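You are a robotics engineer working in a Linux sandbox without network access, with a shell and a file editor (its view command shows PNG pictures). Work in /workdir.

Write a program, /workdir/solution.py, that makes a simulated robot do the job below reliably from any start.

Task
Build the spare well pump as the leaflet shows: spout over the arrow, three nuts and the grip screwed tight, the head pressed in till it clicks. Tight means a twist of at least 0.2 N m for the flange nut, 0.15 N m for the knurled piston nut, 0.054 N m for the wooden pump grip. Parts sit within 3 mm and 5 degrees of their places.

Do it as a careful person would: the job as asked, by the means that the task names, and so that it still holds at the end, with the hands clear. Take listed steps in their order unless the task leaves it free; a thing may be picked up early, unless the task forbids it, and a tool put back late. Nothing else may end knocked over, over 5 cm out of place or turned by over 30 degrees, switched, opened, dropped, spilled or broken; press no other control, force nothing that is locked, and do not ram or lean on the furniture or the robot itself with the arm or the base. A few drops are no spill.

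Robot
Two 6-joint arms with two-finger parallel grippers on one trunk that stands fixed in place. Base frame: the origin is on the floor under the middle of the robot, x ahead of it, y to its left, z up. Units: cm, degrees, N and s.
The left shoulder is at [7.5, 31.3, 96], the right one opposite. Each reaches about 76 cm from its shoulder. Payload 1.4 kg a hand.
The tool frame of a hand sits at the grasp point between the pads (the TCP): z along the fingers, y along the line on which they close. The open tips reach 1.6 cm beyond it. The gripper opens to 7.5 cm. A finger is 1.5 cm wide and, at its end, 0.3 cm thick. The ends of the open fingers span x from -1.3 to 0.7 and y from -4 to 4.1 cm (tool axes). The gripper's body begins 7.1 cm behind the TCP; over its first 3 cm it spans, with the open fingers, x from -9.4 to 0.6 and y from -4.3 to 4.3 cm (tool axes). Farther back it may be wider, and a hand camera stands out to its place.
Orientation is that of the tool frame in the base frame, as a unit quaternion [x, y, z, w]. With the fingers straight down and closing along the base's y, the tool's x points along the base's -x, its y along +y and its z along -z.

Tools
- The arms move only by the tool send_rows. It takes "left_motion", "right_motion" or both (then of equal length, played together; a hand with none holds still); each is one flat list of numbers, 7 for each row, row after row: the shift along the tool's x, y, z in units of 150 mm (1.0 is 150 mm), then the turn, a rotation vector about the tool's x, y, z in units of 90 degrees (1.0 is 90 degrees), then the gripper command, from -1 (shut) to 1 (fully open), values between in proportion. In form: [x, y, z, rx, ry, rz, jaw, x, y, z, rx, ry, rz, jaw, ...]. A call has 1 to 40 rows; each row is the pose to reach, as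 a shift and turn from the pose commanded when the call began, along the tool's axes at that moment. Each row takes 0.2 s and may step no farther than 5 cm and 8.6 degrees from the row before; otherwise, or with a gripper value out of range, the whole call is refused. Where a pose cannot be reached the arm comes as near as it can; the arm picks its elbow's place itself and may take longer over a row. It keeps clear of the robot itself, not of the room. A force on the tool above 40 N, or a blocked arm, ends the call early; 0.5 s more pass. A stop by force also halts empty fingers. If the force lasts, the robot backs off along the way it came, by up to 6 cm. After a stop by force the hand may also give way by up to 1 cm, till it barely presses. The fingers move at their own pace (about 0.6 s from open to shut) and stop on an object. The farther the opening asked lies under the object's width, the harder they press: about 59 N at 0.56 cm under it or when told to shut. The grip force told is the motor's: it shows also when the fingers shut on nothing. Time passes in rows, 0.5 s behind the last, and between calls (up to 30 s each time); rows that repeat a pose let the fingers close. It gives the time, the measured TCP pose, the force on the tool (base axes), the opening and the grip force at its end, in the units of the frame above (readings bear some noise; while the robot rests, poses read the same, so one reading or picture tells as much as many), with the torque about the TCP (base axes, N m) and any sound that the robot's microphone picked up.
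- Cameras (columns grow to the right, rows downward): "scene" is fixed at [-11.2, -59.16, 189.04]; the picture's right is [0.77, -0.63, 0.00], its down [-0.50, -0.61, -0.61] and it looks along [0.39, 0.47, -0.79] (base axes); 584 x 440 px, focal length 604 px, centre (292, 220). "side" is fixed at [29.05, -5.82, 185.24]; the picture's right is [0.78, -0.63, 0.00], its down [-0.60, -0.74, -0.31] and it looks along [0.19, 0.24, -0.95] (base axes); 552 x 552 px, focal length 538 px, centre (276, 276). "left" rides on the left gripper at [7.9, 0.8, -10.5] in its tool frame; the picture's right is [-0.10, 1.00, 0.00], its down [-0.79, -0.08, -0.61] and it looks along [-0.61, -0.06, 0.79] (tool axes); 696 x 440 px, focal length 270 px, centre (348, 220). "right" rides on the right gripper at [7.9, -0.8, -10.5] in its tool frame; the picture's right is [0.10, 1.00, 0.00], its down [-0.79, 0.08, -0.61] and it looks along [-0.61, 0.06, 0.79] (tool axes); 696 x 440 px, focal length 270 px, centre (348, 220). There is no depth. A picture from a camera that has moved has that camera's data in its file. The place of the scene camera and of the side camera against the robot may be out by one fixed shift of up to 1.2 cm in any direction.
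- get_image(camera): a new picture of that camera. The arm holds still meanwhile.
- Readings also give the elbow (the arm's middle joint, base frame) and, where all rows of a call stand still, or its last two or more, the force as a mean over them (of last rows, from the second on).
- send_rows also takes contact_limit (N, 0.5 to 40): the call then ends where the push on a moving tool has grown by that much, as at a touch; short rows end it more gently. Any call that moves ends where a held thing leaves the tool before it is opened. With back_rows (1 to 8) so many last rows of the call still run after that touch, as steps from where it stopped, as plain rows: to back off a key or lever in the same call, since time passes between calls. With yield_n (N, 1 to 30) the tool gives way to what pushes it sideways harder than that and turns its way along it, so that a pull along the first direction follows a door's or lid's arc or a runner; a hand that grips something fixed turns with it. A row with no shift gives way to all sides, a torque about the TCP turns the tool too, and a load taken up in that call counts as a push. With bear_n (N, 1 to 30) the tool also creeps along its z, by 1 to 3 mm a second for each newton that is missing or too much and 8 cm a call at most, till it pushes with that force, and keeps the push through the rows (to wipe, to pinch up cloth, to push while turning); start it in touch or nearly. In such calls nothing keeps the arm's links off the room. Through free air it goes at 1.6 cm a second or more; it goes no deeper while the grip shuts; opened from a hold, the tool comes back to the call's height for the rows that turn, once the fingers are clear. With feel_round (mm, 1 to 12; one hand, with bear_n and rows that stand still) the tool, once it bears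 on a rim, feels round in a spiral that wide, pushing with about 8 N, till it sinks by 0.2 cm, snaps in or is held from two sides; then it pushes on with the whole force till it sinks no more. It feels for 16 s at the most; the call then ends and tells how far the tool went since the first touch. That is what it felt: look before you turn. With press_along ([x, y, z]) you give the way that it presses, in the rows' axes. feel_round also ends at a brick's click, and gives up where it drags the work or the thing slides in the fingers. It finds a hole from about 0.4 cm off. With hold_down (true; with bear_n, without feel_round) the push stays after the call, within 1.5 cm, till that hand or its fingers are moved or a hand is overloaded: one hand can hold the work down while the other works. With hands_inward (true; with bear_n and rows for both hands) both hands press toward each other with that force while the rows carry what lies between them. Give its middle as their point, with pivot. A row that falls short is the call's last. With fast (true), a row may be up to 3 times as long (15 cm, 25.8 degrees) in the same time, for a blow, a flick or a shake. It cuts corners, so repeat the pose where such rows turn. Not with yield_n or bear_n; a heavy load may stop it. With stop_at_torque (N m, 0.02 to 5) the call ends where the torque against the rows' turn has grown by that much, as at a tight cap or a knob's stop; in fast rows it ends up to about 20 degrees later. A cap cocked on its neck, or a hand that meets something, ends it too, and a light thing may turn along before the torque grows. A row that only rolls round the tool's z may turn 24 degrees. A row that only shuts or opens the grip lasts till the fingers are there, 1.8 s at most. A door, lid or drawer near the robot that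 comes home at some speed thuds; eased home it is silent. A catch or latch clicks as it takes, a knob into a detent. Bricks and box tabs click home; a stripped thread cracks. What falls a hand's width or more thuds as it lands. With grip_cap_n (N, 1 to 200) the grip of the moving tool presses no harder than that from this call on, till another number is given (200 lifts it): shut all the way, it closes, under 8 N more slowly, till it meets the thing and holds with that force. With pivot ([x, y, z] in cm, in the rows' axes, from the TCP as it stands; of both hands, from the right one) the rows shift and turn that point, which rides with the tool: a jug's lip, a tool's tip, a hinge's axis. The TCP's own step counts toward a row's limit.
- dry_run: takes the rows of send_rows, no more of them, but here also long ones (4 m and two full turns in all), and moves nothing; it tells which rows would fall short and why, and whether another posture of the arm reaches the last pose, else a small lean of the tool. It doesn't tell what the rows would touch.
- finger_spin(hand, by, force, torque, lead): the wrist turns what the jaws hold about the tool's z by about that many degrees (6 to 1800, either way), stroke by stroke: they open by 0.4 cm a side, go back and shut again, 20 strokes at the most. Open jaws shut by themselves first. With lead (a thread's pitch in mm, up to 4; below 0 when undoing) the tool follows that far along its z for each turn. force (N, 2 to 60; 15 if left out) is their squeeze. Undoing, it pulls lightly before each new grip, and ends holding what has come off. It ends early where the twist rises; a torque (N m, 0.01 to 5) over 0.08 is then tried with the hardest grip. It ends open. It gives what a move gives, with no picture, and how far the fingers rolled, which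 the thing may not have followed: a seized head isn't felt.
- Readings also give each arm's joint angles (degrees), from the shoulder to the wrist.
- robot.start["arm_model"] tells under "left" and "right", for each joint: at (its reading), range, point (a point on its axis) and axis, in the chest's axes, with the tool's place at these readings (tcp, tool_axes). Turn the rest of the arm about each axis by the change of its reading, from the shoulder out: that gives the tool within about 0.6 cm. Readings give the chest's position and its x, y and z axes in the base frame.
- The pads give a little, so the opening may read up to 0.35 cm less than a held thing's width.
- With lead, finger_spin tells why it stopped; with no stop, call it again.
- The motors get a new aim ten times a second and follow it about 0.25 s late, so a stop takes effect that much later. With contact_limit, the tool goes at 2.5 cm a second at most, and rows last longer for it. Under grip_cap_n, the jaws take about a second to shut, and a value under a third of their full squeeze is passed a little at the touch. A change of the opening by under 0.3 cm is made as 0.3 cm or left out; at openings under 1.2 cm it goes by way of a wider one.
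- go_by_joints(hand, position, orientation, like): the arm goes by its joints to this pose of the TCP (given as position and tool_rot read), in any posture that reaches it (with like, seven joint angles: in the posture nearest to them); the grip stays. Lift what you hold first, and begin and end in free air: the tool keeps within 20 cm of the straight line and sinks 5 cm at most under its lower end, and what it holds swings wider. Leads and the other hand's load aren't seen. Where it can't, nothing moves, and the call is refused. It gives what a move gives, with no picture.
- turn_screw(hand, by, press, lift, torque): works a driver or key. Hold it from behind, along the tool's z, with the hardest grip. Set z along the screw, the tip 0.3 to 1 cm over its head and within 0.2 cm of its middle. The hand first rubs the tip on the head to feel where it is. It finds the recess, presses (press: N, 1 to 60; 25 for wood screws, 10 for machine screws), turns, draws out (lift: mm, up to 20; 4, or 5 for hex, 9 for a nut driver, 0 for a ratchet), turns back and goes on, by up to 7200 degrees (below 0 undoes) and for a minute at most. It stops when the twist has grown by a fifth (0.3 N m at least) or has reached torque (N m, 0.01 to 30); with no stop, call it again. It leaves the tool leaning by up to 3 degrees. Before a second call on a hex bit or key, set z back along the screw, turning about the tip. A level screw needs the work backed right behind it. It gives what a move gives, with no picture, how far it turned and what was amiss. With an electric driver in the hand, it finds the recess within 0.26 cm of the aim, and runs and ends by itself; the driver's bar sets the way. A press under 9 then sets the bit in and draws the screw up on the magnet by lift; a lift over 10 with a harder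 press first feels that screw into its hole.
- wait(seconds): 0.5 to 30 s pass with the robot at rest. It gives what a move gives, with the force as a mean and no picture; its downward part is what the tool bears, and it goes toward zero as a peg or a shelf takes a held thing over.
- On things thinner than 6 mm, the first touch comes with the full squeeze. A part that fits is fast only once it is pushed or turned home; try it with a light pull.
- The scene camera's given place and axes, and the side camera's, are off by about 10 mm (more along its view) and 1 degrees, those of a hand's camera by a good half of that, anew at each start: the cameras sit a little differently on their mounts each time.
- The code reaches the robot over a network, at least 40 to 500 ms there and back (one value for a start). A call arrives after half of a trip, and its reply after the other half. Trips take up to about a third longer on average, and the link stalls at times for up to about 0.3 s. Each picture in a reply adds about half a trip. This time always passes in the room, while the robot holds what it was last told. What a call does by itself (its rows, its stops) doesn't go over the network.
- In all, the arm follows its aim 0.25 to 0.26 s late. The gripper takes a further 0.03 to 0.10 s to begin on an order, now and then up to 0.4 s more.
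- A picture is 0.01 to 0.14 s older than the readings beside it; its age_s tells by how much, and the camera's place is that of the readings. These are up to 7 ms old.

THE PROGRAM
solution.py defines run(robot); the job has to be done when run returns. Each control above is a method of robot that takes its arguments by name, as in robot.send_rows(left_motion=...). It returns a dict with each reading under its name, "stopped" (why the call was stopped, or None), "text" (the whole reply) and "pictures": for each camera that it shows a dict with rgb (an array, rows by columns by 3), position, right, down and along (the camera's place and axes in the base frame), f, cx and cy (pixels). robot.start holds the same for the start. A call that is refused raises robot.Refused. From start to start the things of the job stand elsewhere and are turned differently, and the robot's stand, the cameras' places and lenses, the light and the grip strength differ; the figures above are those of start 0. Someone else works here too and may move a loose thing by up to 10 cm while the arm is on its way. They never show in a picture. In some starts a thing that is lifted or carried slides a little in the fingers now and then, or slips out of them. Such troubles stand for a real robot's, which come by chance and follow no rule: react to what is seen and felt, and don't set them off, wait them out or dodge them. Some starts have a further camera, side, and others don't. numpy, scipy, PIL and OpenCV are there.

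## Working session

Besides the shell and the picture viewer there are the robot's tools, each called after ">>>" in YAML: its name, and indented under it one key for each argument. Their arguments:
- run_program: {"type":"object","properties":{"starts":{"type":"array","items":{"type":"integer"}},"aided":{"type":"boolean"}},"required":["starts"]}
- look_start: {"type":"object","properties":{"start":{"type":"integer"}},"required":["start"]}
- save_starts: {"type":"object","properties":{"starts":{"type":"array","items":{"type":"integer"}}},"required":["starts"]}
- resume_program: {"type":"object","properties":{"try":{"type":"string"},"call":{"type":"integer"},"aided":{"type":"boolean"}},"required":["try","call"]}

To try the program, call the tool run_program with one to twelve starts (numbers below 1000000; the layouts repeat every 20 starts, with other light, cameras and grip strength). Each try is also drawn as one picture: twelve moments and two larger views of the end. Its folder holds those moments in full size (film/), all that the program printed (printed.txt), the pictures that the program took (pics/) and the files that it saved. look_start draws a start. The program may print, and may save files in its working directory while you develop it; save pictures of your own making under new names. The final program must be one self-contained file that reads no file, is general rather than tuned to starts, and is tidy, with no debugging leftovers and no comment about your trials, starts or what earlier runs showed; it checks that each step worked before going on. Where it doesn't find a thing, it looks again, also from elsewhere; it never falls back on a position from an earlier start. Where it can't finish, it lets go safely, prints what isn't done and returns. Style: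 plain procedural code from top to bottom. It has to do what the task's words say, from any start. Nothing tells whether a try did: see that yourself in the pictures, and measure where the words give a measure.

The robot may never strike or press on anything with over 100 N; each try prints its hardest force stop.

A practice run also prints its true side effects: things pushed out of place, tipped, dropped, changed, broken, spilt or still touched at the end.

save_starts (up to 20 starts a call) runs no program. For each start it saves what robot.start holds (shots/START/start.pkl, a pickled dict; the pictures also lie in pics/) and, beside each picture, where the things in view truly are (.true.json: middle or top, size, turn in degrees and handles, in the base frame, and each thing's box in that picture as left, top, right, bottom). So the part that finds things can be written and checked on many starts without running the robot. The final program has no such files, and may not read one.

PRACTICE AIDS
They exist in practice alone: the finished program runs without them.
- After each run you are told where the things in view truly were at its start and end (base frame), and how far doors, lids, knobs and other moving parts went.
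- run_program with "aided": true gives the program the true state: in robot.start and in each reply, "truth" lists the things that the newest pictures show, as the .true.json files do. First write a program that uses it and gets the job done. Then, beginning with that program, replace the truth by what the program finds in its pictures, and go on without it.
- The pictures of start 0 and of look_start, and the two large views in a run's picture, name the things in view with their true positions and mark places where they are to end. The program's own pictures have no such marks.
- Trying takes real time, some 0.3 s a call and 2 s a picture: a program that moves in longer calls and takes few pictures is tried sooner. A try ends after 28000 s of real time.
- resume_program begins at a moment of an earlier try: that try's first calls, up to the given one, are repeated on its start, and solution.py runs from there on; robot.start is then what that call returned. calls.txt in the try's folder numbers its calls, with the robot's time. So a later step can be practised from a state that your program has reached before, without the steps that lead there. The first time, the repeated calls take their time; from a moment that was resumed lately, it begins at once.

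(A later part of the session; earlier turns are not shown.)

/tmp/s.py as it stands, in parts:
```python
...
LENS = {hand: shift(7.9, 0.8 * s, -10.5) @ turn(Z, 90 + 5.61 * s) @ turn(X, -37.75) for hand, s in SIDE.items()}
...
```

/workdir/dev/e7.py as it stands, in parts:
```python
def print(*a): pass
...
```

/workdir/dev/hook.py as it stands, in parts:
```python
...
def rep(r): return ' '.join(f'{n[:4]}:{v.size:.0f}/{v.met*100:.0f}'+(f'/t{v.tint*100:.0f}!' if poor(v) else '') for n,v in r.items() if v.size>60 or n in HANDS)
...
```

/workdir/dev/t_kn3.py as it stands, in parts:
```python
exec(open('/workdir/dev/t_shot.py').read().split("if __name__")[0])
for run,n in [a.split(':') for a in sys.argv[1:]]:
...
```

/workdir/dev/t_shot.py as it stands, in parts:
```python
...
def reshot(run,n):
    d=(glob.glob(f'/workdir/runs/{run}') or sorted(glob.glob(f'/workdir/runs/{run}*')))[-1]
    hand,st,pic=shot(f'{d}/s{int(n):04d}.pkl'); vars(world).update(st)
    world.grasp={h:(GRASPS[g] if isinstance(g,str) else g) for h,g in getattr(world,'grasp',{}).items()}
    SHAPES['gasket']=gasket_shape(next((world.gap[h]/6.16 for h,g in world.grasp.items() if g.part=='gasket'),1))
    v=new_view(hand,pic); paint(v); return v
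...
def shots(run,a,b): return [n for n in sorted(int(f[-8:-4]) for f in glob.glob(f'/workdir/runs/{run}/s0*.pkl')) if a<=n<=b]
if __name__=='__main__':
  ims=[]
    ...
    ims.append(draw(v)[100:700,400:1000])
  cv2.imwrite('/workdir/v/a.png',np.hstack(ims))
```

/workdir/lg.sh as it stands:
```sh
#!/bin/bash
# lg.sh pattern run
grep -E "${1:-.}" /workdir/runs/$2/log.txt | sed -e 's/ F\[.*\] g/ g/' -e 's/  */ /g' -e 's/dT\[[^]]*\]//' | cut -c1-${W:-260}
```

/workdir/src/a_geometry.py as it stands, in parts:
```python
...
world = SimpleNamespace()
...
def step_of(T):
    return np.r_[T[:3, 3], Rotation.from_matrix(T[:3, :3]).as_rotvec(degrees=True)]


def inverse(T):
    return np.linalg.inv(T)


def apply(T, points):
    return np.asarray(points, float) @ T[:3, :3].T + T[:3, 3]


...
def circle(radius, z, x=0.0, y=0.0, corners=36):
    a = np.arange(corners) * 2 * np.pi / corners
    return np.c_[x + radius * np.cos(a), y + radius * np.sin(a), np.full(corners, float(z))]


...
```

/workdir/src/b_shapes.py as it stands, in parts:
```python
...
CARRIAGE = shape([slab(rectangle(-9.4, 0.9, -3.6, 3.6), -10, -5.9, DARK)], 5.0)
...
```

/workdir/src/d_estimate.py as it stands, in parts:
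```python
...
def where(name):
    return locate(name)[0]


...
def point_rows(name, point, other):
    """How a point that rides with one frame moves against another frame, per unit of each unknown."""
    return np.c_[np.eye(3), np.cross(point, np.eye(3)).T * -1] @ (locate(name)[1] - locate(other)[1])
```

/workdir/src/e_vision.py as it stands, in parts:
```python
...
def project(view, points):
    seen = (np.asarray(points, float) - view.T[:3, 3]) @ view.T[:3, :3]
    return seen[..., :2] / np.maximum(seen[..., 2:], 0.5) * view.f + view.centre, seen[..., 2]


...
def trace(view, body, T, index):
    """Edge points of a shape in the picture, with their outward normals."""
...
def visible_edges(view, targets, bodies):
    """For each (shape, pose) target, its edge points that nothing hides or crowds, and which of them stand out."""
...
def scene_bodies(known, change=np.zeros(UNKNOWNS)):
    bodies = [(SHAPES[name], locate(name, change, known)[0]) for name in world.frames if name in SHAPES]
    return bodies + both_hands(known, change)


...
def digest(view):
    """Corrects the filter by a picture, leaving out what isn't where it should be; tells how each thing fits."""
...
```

```bash
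cd /workdir/dev; ls ../runs/057_start107/s00[23]* ../runs/054_start106/s00[2-4]*| tr '\n' ' '; cat > /tmp/t5.py <<'EOF'
exec(open('/workdir/dev/t_shot.py').read().split("if __name__")[0])
ims=[]
for a in sys.argv[1:]:
    run,n=a.split(':'); v=reshot(run,n); r=digest(v); h=v.hand
    top=apply(where('piston'),(0,0,15)); c=project(v,top)[0].round().astype(int)
    print(a,'rod in tool',apply(inverse(where(h)),top), 'sd', np.sqrt(np.diag(where(h)[:3,:3].T@point_rows('piston',top,h)@world.doubt@point_rows('piston',top,h).T@where(h)[:3,:3])),'lens',step_of(inverse(LENS[h])@world.frames[h+' lens'].T),rep(r))
    k=6; im=cv2.resize((v.rgb[c[1]-70:c[1]+45,c[0]-40:c[0]+40,::-1]*255).astype(np.uint8),None,fx=k,fy=k,interpolation=cv2.INTER_CUBIC)
    bodies=scene_bodies({})
    for (body,T),(idx,o) in zip(bodies,visible_edges(v,bodies,bodies)):
        if body is CARRIAGE or not len(idx): continue
        for u in trace(v,body,T,idx).pixels: cv2.circle(im,tuple(((u-c+(40,70)+0.5)*k-0.5).round().astype(int)),2,(0,255,0),-1)
    ims.append(im[::-1,::-1])
cv2.imwrite('/workdir/v/a.png',np.hstack(ims))
EOF
OMP_NUM_THREADS=1 python /tmp/t5.py 057_start104:31 057_start104:67 057_start107:27 054_start106:27
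```

```text
../runs/054_start106/s0023.pkl ../runs/054_start106/s0025.pkl ../runs/054_start106/s0027.pkl ../runs/054_start106/s0031.pkl ../runs/054_start106/s0033.pkl ../runs/054_start106/s0041.pkl ../runs/054_start106/s0042.pkl ../runs/054_start106/s0044.pkl ../runs/054_start106/s0046.pkl ../runs/057_start107/s0022.pkl ../runs/057_start107/s0024.pkl ../runs/057_start107/s0026.pkl ../runs/057_start107/s0031.pkl ../runs/057_start107/s0035.pkl 057_start104:31 rod in tool [0.48 0.13 1.95] sd [0.03 0.01 0.07] lens [ 0.09 -0.05 -0.23  0.16 -0.43  0.38] board:166/1.00/1.00 head:18/0.43/0.98 grip:27/0.65/0.32 piston:397/0.98/1.00 left:241/0.86/0.98
057_start104:67 rod in tool [0.22 0.11 1.64] sd [0.02 0.01 0.05] lens [ 0.09 -0.04 -0.24  0.15 -0.44  0.41] board:195/1.00/0.90 head:99/0.90/0.99 grip:50/0.79/0.33 piston:409/0.98/1.00 left:241/0.93/0.97Traceback (most recent call last):
  File "/tmp/t5.py", line 4, in <module>
    run,n=a.split(':'); v=reshot(run,n); r=digest(v); h=v.hand
                          ~~~~~~^^^^^^^
  File "<string>", line 4, in reshot
  File "<string>", line 28, in shot
FileNotFoundError: [Errno 2] No such file or directory: '/workdir/runs/057_start107/s0027.pkl'
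```

```bash
cd /workdir/dev; OMP_NUM_THREADS=1 python /tmp/t5.py 057_start104:31 057_start104:67 057_start107:26 054_start106:27
```

```text
057_start104:31 rod in tool [0.48 0.13 1.95] sd [0.03 0.01 0.07] lens [ 0.09 -0.05 -0.23  0.16 -0.43  0.38] board:166/1.00/1.00 head:18/0.43/0.98 grip:27/0.65/0.32 piston:397/0.98/1.00 left:241/0.86/0.98
057_start104:67 rod in tool [0.22 0.11 1.64] sd [0.02 0.01 0.05] lens [ 0.09 -0.04 -0.24  0.15 -0.44  0.41] board:195/1.00/0.90 head:99/0.90/0.99 grip:50/0.79/0.33 piston:409/0.98/1.00 left:241/0.93/0.97
057_start107:26 rod in tool [0.15 0.11 1.75] sd [0.04 0.02 0.05] lens [-0.14 -0.18  0.52 -0.36  0.24 -0.3 ] foot:9/0.33/1.00 piston:388/0.97/1.00 left:263/1.00/0.54
054_start106:27 rod in tool [0.21 0.1  1.93] sd [0.03 0.01 0.07] lens [-0.31 -0.49  0.3  -0.33  0.11  0.22] board:408/1.00/0.99 head:233/1.00/0.91 foot:134/0.91/0.98 seal:134/0.92/0.89 piston:433/0.99/1.00 left:265/1.00/0.92
```

View /workdir/v/a.png

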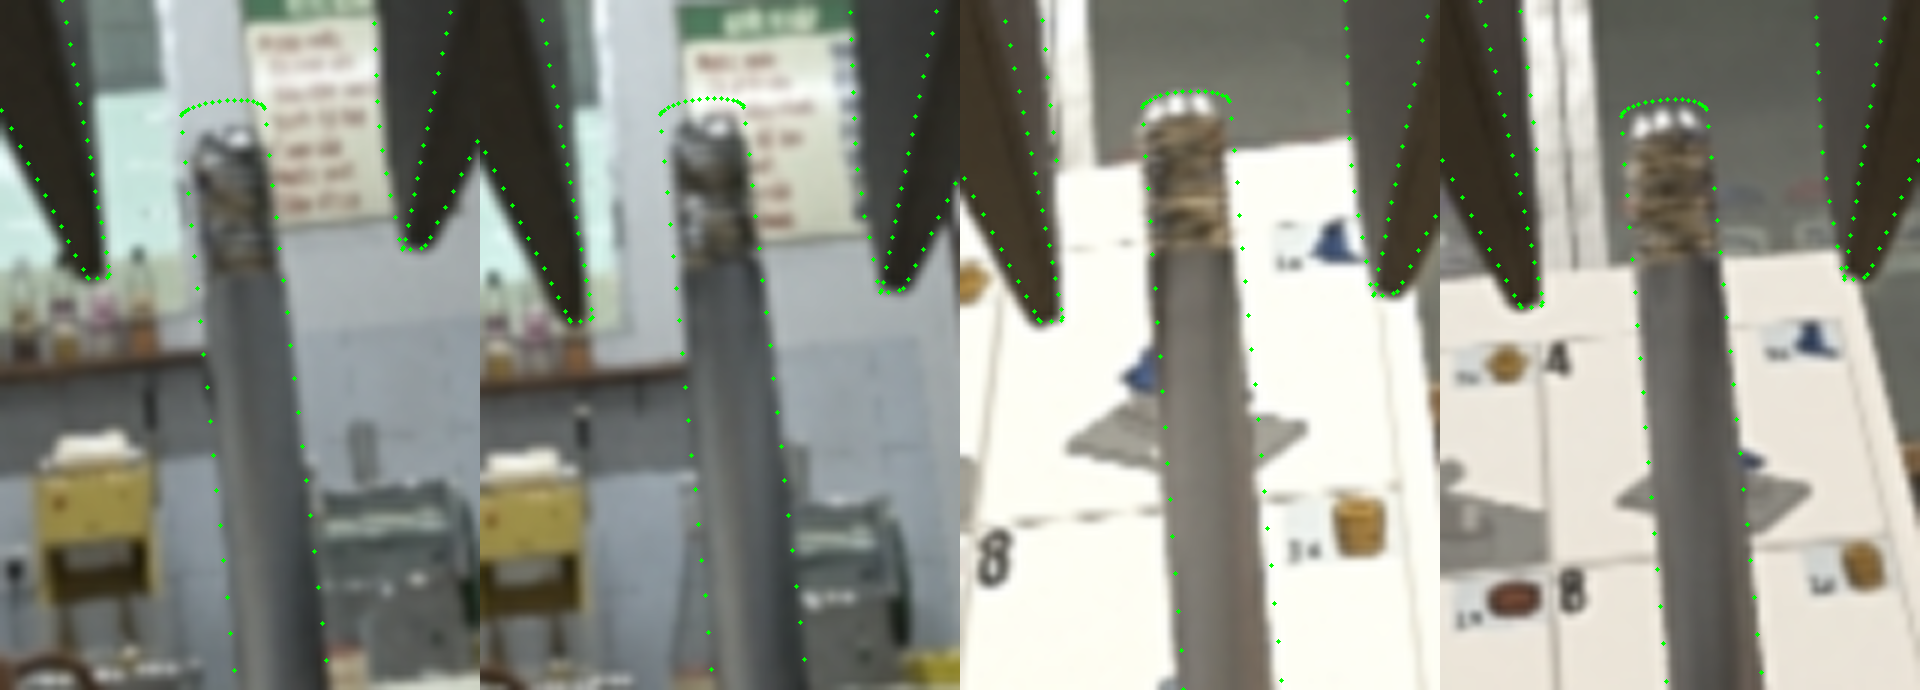

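```bash
cd /workdir; W=200 ./lg.sh "^(>>>>|!!!!|==|    [a-z]+[0-9]? depth|>> felt|>> set_down|>> reach|>> drag)" 057_start108 | head -70;  W=200 ./lg.sh "seal" 057_start108 | grep -v "look" | head -30
```

```text
== survey1 call 24 t 37 real 87
>>>> bring the foot within reach
>> reach left piston (61.82 3.36 88.39 h0.6 p69.9 r-0.0)
>> set_down left piston
>> reach left poppet (39.13 4.24 77.02 h0.7 p40.0 r0.0)
>> set_down left poppet
>> reach left nut2 (48.00 11.99 75.07 h-3.5 p50.0 r-0.0)
>> set_down left nut2
>> reach left nut1 (49.80 21.27 75.07 h47.9 p50.2 r-0.0)
>> set_down left nut1
>> drag stud1 [-7.87 -9.06 0. ] left foot (60.75 18.46 73.20 tilt0.0@30 yaw179.4) guess (56.22 10.26 73.20 tilt0.0@60 yaw-150.3)
>> reach left stud1 (60.65 25.27 78.95 h-50.6 p40.0 r-0.0)
>> drag stud2 [-9.55 -6.7 0. ] left foot (56.25 11.85 73.26 tilt0.3@-60 yaw-150.2) guess (50.48 6.01 73.26 tilt0.3@-94 yaw175.8)
>> reach left stud2 (59.31 6.23 78.98 h-30.2 p39.7 r0.2)
>> drag stud1 [-1.4 -1.21 0. ] left foot (51.25 7.25 73.27 tilt0.3@-99 yaw178.7) guess (50.36 6.04 73.27 tilt0.3@-95 yaw-176.9)
>> reach left stud1 (51.41 14.08 79.06 h-91.3 p39.7 r0.0)
== s0 call 154 t 223 real 526
>>>> lay the gasket on
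>> reach left gasket (45.07 47.14 75.25 h89.7 p24.8 r-0.1)
 gasket depth 2.87 (-0.05 -0.04 3.53 tilt0.4@-166 yaw0.1)
== s1 call 212 t 289 real 710
>>>> put the poppet in
>> reach left poppet (44.43 31.03 77.04 h-57.3 p40.0 r0.0)
 poppet depth 1.56 (-0.03 0.03 1.94 tilt0.7@18 yaw128.0)
== s2 call 250 t 337 real 824
>>>> set the barrel on
>> reach left barrel (61.11 47.50 83.89 h10.0 p44.9 r0.0)
 barrel depth 2.55 (-0.08 -0.03 3.85 tilt0.2@-126 yaw0.1)
== s3 call 287 t 384 real 925
>>>> put the first flange nut on
>> reach left nut1 (46.98 35.96 75.08 h-40.7 p49.9 r-0.0)
 nut1 depth 1.00 (-0.03 -6.63 5.40 tilt0.8@-174 yaw120.4)
== s4 call 317 t 425 real 1019
>>>> put the second flange nut on
>> reach right nut2 (41.96 25.19 75.14 h52.3 p50.0 r0.1)
 nut2 depth 1.02 (-0.03 6.60 5.38 tilt0.7@-162 yaw-168.2)
== s5 call 362 t 480 real 1156
>>>> tighten the flange nuts
>> felt left nut1 0.39
>> felt left nut1 0.42
>> felt right nut2 0.58
>> felt right nut2 0.46
 barrel depth 2.57 (-0.07 -0.08 3.83 tilt0.0@-176 yaw0.1)
== s6 call 455 t 740 real 1812
>>>> put the piston in
>> reach left piston (52.78 55.21 88.43 h53.8 p70.0 r0.1)
 piston depth 10.20 (-0.06 -0.05 6.08 tilt0.1@138 yaw133.4)
== s7 call 502 t 794 real 1910
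== survey2 call 525 t 830 real 1973
== survey3 call 544 t 873 real 2037
== survey4 call 567 t 914 real 2099
== survey5 call 587 t 956 real 2156
== survey6 call 608 t 995 real 2216
== survey7 call 627 t 1037 real 2275
>> search ['piston', 'poppet', 'knurl', 'seal', 'nut1', 'nut2']
>> lay seal (38.43 18.24 72.98 tilt28.0@180 yaw179.9)
 seal (38.53 18.13 72.95 tilt26.2@175 yaw-179.4) None 
>> search ['seal']
>> search ['seal']
 seal (38.63 18.33 73.20 tilt27.6@177 yaw-179.9) None 3
>> search ['seal']
>> search ['seal']
 seal (38.67 18.32 73.20 tilt27.6@177 yaw-179.9) None 3
>> search ['seal']
>> search ['seal']
 seal (38.64 18.30 73.20 tilt27.5@177 yaw-179.9) None 3
>> search ['seal']
>> search ['seal']
 seal (38.66 18.30 73.21 tilt27.5@177 yaw-180.0) None 3
>> search ['seal']
>> search ['seal']
 seal (38.61 18.29 73.21 tilt27.5@177 yaw-179.9) None 3
>> search ['seal']
>> search ['seal']
 seal (38.70 18.25 73.21 tilt27.5@176 yaw180.0) None 3
```

View /workdir/runs/057_start108/film.png

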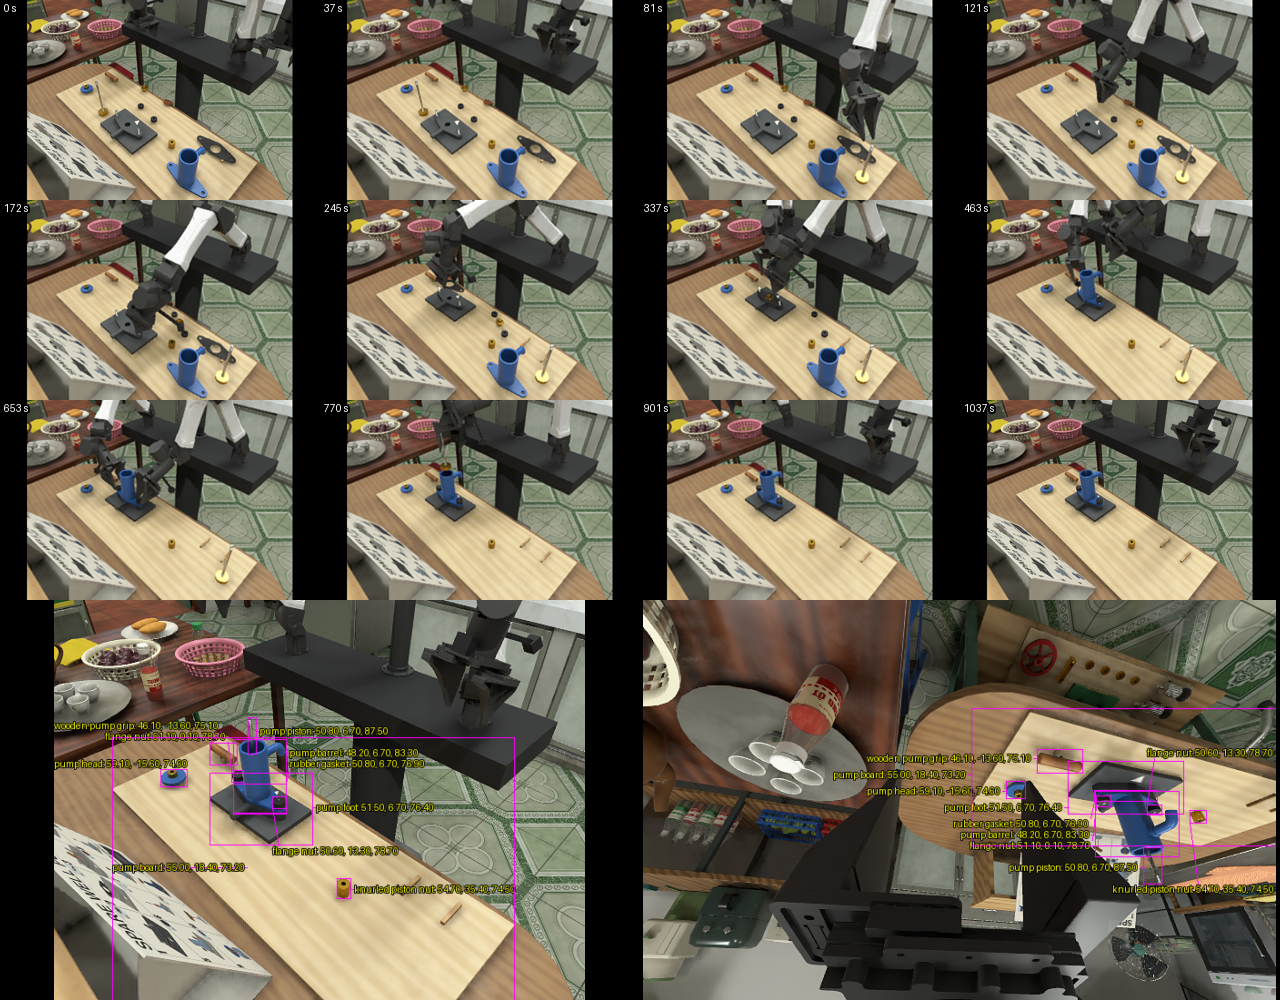

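```bash
cd /workdir; grep -n -i "thud\|sound\|heard" runs/057_start108/log.txt | cut -c1-330 | head; grep -n "seal:" runs/057_start108/log.txt | sed -E 's/^([0-9]+):(#[0-9]+) look (.).*(seal:[^ ]*).*/\2\3 \4/' | tr '\n' ' ' | cut -c1-1500
```

```text
207:#136 t198 l n20 (50.20 -0.03 79.05 h-28.1 p39.5 r-0.5) lag[3.54 2.15 1.12] [ 3.6 -7.5  5.7] F[9.4, 9.7, 2.3] T[-0.5, -0.01, 0.09] g0.73/57.8   ['heard: thud, thud']
#53l seal:439/71 #55l seal:372/81 #61l seal:283/71 #64l seal:214/65 #70l seal:176/74 #74l seal:320/51 #76l seal:279/63 #85l seal:195/63 #91l seal:206/84 #95l seal:317/69 #97l seal:202/32/t48! #105l seal:568/81 #111l seal:581/69 #143l seal:435/22/t1! #145l seal:236/37/t0! #217l seal:208/18/t0! #219l seal:215/15/t2! #223l seal:224/9/t2! #228r seal:285/10/t2! #241r seal:286/15/t2! #244r seal:286/12/t2! #249r seal:283/13/t2! #271r seal:67/50/t0! #278r seal:67/52/t0! #281r seal:67/50/t0! #286r seal:67/37/t0! #291l seal:241/7/t1! #293l seal:246/15/t0! #298l seal:330/11/t0! #303r seal:111/3/t4! #309r seal:111/0/t5! #312r seal:111/0/t5! #320r seal:561/12/t6! #322r seal:715/14/t9! #327r seal:348/4/t2! #333r seal:229/29/t0! #342r seal:167/18/t1! #352r seal:168/23/t1! #355r seal:167/16/t0! #358r seal:161/18/t1! #370r seal:129/20/t1! #376r seal:96/54/t0! #379r seal:95/49/t0! #382r seal:95/45/t0! #385r seal:95/56/t0! #388r seal:95/44/t0! #391r seal:95/53/t0! #394r seal:95/53/t0! #397r seal:95/62/t0! #400r seal:96/59/t0! #403r seal:97/46/t0! #406r seal:96/51/t0! #408r seal:97/36/t0! #410r seal:96/31/t0! #412r seal:95/36/t0! #414r seal:96/37/t0! #416r seal:96/46/t0! #418r seal:96/45/t0! #420r seal:96/46/t0! #422r seal:95/37/t0! #447r seal:96/47/t0! #454r seal:96/54/t0! 
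```

```bash
cd /workdir; W=260 ./lg.sh "." 057_start108 | awk '/#111 /,/#146 /' ; grep -n "#13[5-9] " runs/057_start108/log.txt | cut -c1-250; python dev/mont.py 057_start108 111 128 130 139 143 145 -s 0.45 -n 3
```

```text
#111 look l  boar:252/100 foot:983/89 barr:155/92 gask:89/75 nut1:235/95 pist:146/97 seal:581/69 popp:183/92 left:303/98 |
>> expect nut1 235/0.95/0.64
>> drag stud1 [-7.87 -9.06 0. ] left foot (60.75 18.46 73.20 tilt0.0@30 yaw179.4) guess (56.22 10.26 73.20 tilt0.0@60 yaw-150.3)
>> reach left stud1 (60.65 25.27 78.95 h-50.6 p40.0 r-0.0)
>> park right
#112 t159 l n2 (41.96 21.45 79.35 h50.8 p47.7 r0.3) lag[-0.12 -0.24 -0.22] [-0.2 0.2 0. ] g2.58/0.0 
#113 t162 l n13 (59.09 27.00 81.68 h-50.7 p39.8 r-0.1) lag[ 0.06 -0.26 -0.33] [-0. 0.2 -0.1] g2.58/0.0 
#114 t164 l n1 (58.96 27.35 81.95 h-50.5 p40.0 r-0.3) lag[-0.05 0.1 -0.07] [-0.1 0.2 0.1] g2.58/0.1 
#115 look l  boar:462/98 head:118/93 grip:85/91 foot:1587/93 left:288/98 |
>> expect foot 1587/0.93/0.90
#116 t165 l n2 (59.93 26.11 80.21 h-50.4 p40.0 r-0.1) lag[-0.15 0.18 0.11] [-0.1 0.1 -0.2] g2.58/0.1 
#117 look l  boar:409/100 head:121/90 grip:102/92 foot:1824/92 left:267/93 |
#118 t167 l n1 (60.52 25.32 79.02 h-50.1 p40.1 r-0.1) lag[-0.17 0.15 0.07] [-0.1 -0. 0.1] g2.58/0.1 
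#119 t168 l n1 (60.52 25.31 79.02 h-50.2 p40.1 r-0.1) lag[-0.24 0.2 0.08] [-0.1 -0. 0.1] g2.58/0.1 
#120 t168 l n1 (60.66 25.28 78.92 h-50.2 p40.1 r0.1) lag[-0.17 0.22 0.01] [-0.1 -0.1 0.1] g2.58/0.0 
#121 t170 l n3 (60.64 25.27 78.92 h-50.1 p40.2 r-0.1) lag[-0.19 0.21 0.01] [-0.3 -0.1 0.2] g0.71/58.3 {'grip_cap_n': 200} 
#122 t172 l n8 (60.30 24.88 78.81 h-50.2 p40.2 r-1.3) lag[3.3 2.42 0.65] [ 6.1 -8.4 1.9] g0.71/57.7 
#123 t177 l n21 (52.60 16.92 78.81 h-47.9 p38.5 r-0.8) lag[3.19 3.04 0.59] [ 6.7 -6.8 5.1] g0.71/58.4 
#124 t180 l n8 (52.82 17.24 78.90 h-47.6 p38.4 r0.5) lag[-0.09 1.17 0.03] [1.6 0.7 2.7] g0.71/57.9 
#125 t181 l n2 (52.64 16.35 78.99 h-49.1 p39.2 r-0.1) lag[-0.27 0.27 0.12] [0.6 0.6 1.1] g2.52/0.4 
#126 t182 l n4 (50.49 18.75 85.95 h-48.8 p39.0 r-0.1) lag[-0.2 0.12 0.15] [-0.1 0.1 0.4] g2.52/0.1 
>> find_foot guess (56.28 11.18 73.20 tilt0.0@72 yaw-150.8)
>> lay foot (56.28 11.78 73.20 tilt0.0@72 yaw-150.8)
>> expect foot 1275/0.95/0.99
>> drag stud2 [-9.55 -6.7 0. ] left foot (56.25 11.85 73.26 tilt0.3@-60 yaw-150.2) guess (50.48 6.01 73.26 tilt0.3@-94 yaw175.8)
>> reach left stud2 (59.31 6.23 78.98 h-30.2 p39.7 r0.2)
>> park right
#128 t185 l n4 (57.01 7.51 82.11 h-30.0 p39.9 r0.1) lag[-0.09 0.01 0.09] [-0.1 -0.1 0.1] g2.52/0.1 
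#129 look l  boar:666/100 head:385/99 foot:1280/96 left:296/95 |
>> expect foot 1280/0.96/0.98
#130 t187 l n2 (58.55 6.77 80.36 h-30.1 p40.0 r0.2) lag[-0. 0.1 0.25] [-0.1 -0.3 -0.2] g2.52/0.0 
#131 look l  boar:622/99 head:425/98 foot:1485/95 left:296/93 |
#132 t188 l n1 (59.39 6.22 79.18 h-30.1 p40.0 r0.2) lag[0.01 0.03 0.23] [-0.1 -0.3 -0.1] g2.52/0.0 
#133 t189 l n1 (59.36 6.27 79.02 h-29.8 p39.6 r-0.1) lag[-0.02 0.09 0.14] [-0.2 0.1 0.2] g2.52/0.1 
#134 t190 l n3 (59.33 6.22 79.00 h-29.9 p39.5 r-0.3) lag[-0.05 0.04 0.12] [-0.4 0.2 0. ] g0.73/57.8 {'grip_cap_n': 200} 
#135 t193 l n8 (58.92 5.70 78.94 h-30.7 p39.4 r-1.1) lag[3.22 1.26 1.38] [ 3. -8.5 2.7] g0.73/58.1 
#136 t198 l n20 (50.20 -0.03 79.05 h-28.1 p39.5 r-0.5) lag[3.54 2.15 1.12] [ 3.6 -7.5 5.7] g0.73/57.8 ['heard: thud, thud']
#137 t200 l n7 (50.48 0.34 79.12 h-27.5 p40.2 r0.2) lag[0.69 0.84 0.22] [ 0.1 -1. 2.4] g0.73/57.8 
#138 t201 l n2 (50.06 -0.16 79.09 h-29.2 p39.8 r-0.3) lag[0.28 0.33 0.19] [-0.1 -0.4 0.7] g2.53/0.0 
#139 t202 l n4 (47.57 1.45 85.80 h-28.9 p39.8 r-0.1) lag[ 0.3 0.06 -0.03] [ 0.1 -0.2 0.1] g2.53/0.0 
>> find_foot guess (50.96 6.80 73.25 tilt0.3@-89 yaw178.3)
>> lay foot (51.26 7.10 73.25 tilt0.3@-89 yaw178.3)
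>> expect foot 1276/0.94/1.00
>> drag stud1 [-1.4 -1.21 0. ] left foot (51.25 7.25 73.27 tilt0.3@-99 yaw178.7) guess (50.36 6.04 73.27 tilt0.3@-95 yaw-176.9)
>> reach left stud1 (51.41 14.08 79.06 h-91.3 p39.7 r0.0)
>> park right
#141 t206 l n7 (51.55 16.60 83.07 h-79.9 p40.5 r0.7) lag[0.08 0.07 0.17] [ 0.1 -0.2 0.3] g2.53/0.0 
#142 t207 l n2 (51.46 16.67 82.29 h-91.2 p39.7 r0.1) lag[-0. 0.05 0.15] [-0. -0. 0.2] g2.53/0.1 
#143 look l  boar:490/99 head:138/90 foot:1588/90 left:284/97 seal:435/22/t1! |
>> expect foot 1588/0.90/0.84
#144 t209 l n2 (51.46 15.10 80.43 h-91.9 p39.7 r0.2) lag[-0.03 -0.02 0.24] [ 0.1 -0.2 -0. ] g2.53/0.1 
#145 look l  boar:446/98 head:139/86 foot:1681/93 left:255/96 seal:236/37/t0! |
#146 t211 l n1 (51.56 14.02 79.26 h-92.0 p39.8 r-0.1) lag[0.09 0.02 0.21] [-0.1 0.1 0. ] g2.53/0.0 
206:#135 t193 l n8 (58.92 5.70 78.94 h-30.7 p39.4 r-1.1) lag[3.22 1.26 1.38] [ 3.  -8.5  2.7] F[5.1, 4.0, -0.5] T[0.24, -0.24, 0.07] g0.73/58.1   
207:#136 t198 l n20 (50.20 -0.03 79.05 h-28.1 p39.5 r-0.5) lag[3.54 2.15 1.12] [ 3.6 -7.5  5.7] F[9.4, 9.7, 2.3] T[-0.5, -0.01, 0.09] g0.73/57.8   ['heard: thud, thud']
208:#137 t200 l n7 (50.48 0.34 79.12 h-27.5 p40.2 r0.2) lag[0.69 0.84 0.22] [ 0.1 -1.   2.4] F[3.7, 4.2, 0.4] T[-0.57, 0.25, -0.02] g0.73/57.8   
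209:#138 t201 l n2 (50.06 -0.16 79.09 h-29.2 p39.8 r-0.3) lag[0.28 0.33 0.19] [-0.1 -0.4  0.7] F[0.5, 0.1, 0.8] T[-0.02, -0.05, 0.03] g2.53/0.0   
210:#139 t202 l n4 (47.57 1.45 85.80 h-28.9 p39.8 r-0.1) lag[ 0.3   0.06 -0.03] [ 0.1 -0.2  0.1] F[2.6, -2.0, -0.7] T[-0.03, -0.03, -0.02] g2.53/0.0   [ WARN:0@0.027] global loadsave.cpp:275 findDecoder imread_('/workdir/runs/057_start108/o0128.jpg'): can't open/read file: check file path/integrity
Traceback (most recent call last):
  File "/workdir/dev/mont.py", line 19, in <module>
    im=cv2.resize(im,None,fx=sc,fy=sc,interpolation=cv2.INTER_AREA if sc<1 else cv2.INTER_CUBIC)
cv2.error: OpenCV(4.12.0) /io/opencv/modules/imgproc/src/resize.cpp:4208: error: (-215:Assertion failed) !ssize.empty() in function 'resize'
```

View /workdir/v/a.png

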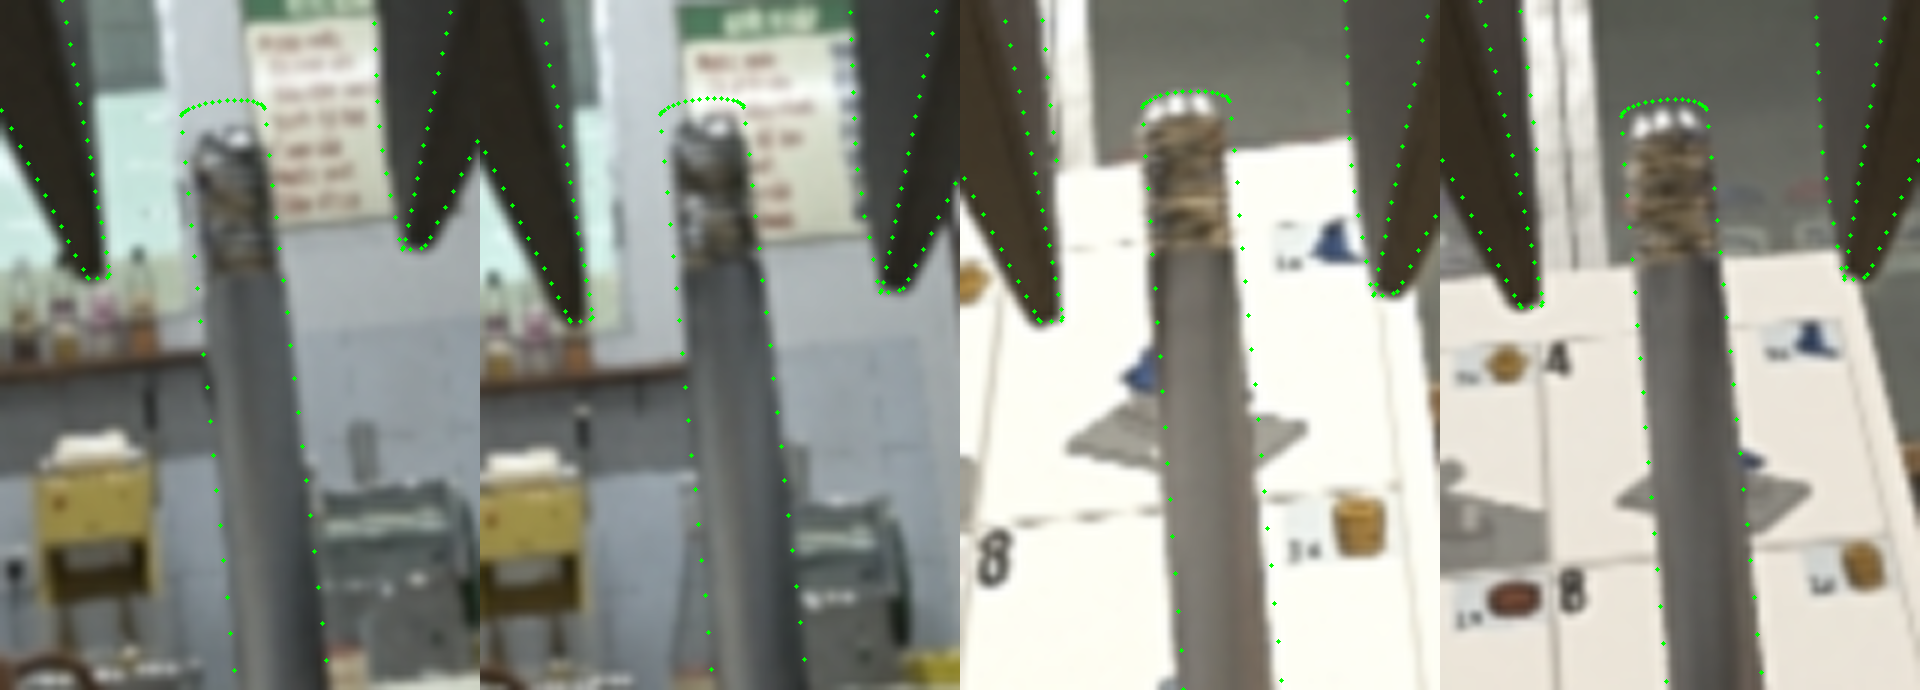

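```bash
cd /workdir; ls runs/057_start108/film runs/057_start108/pics | head -40 | tr '\n' ' '; python - <<'EOF'
import cv2,numpy as np,glob
d='/workdir/runs/057_start108/'
ims=[cv2.imread(f) for f in sorted(glob.glob(d+'film/0[2345]_*'))]
print([i.shape for i in ims])
ims=[cv2.resize(i,(800,600),interpolation=cv2.INTER_CUBIC) for i in ims]
cv2.imwrite('/workdir/v/a.png',np.vstack([np.hstack(ims[:2]),np.hstack(ims[2:])]))
EOF
```

```text
runs/057_start108/film: 00_0s.png 01_37s.png 02_81s.png 03_121s.png 04_172s.png 05_245s.png 06_337s.png 07_463s.png 08_653s.png 09_770s.png 10_901s.png 11_1037s.png  runs/057_start108/pics: 000_left.json 000_left.png 000_right.json 000_right.png 000_scene.json 000_scene.png 000_side.json 000_side.png 007_left.json 007_left.png 011_left.json 011_left.png 013_left.json 013_left.png 016_left.json 016_left.png 021_right.json 021_right.png 023_right.json 023_right.png 026_right.json 026_right.png 028_right.json 028_right.png 034_left.json [(400, 640, 3), (400, 640, 3), (400, 640, 3), (400, 640, 3)]
```

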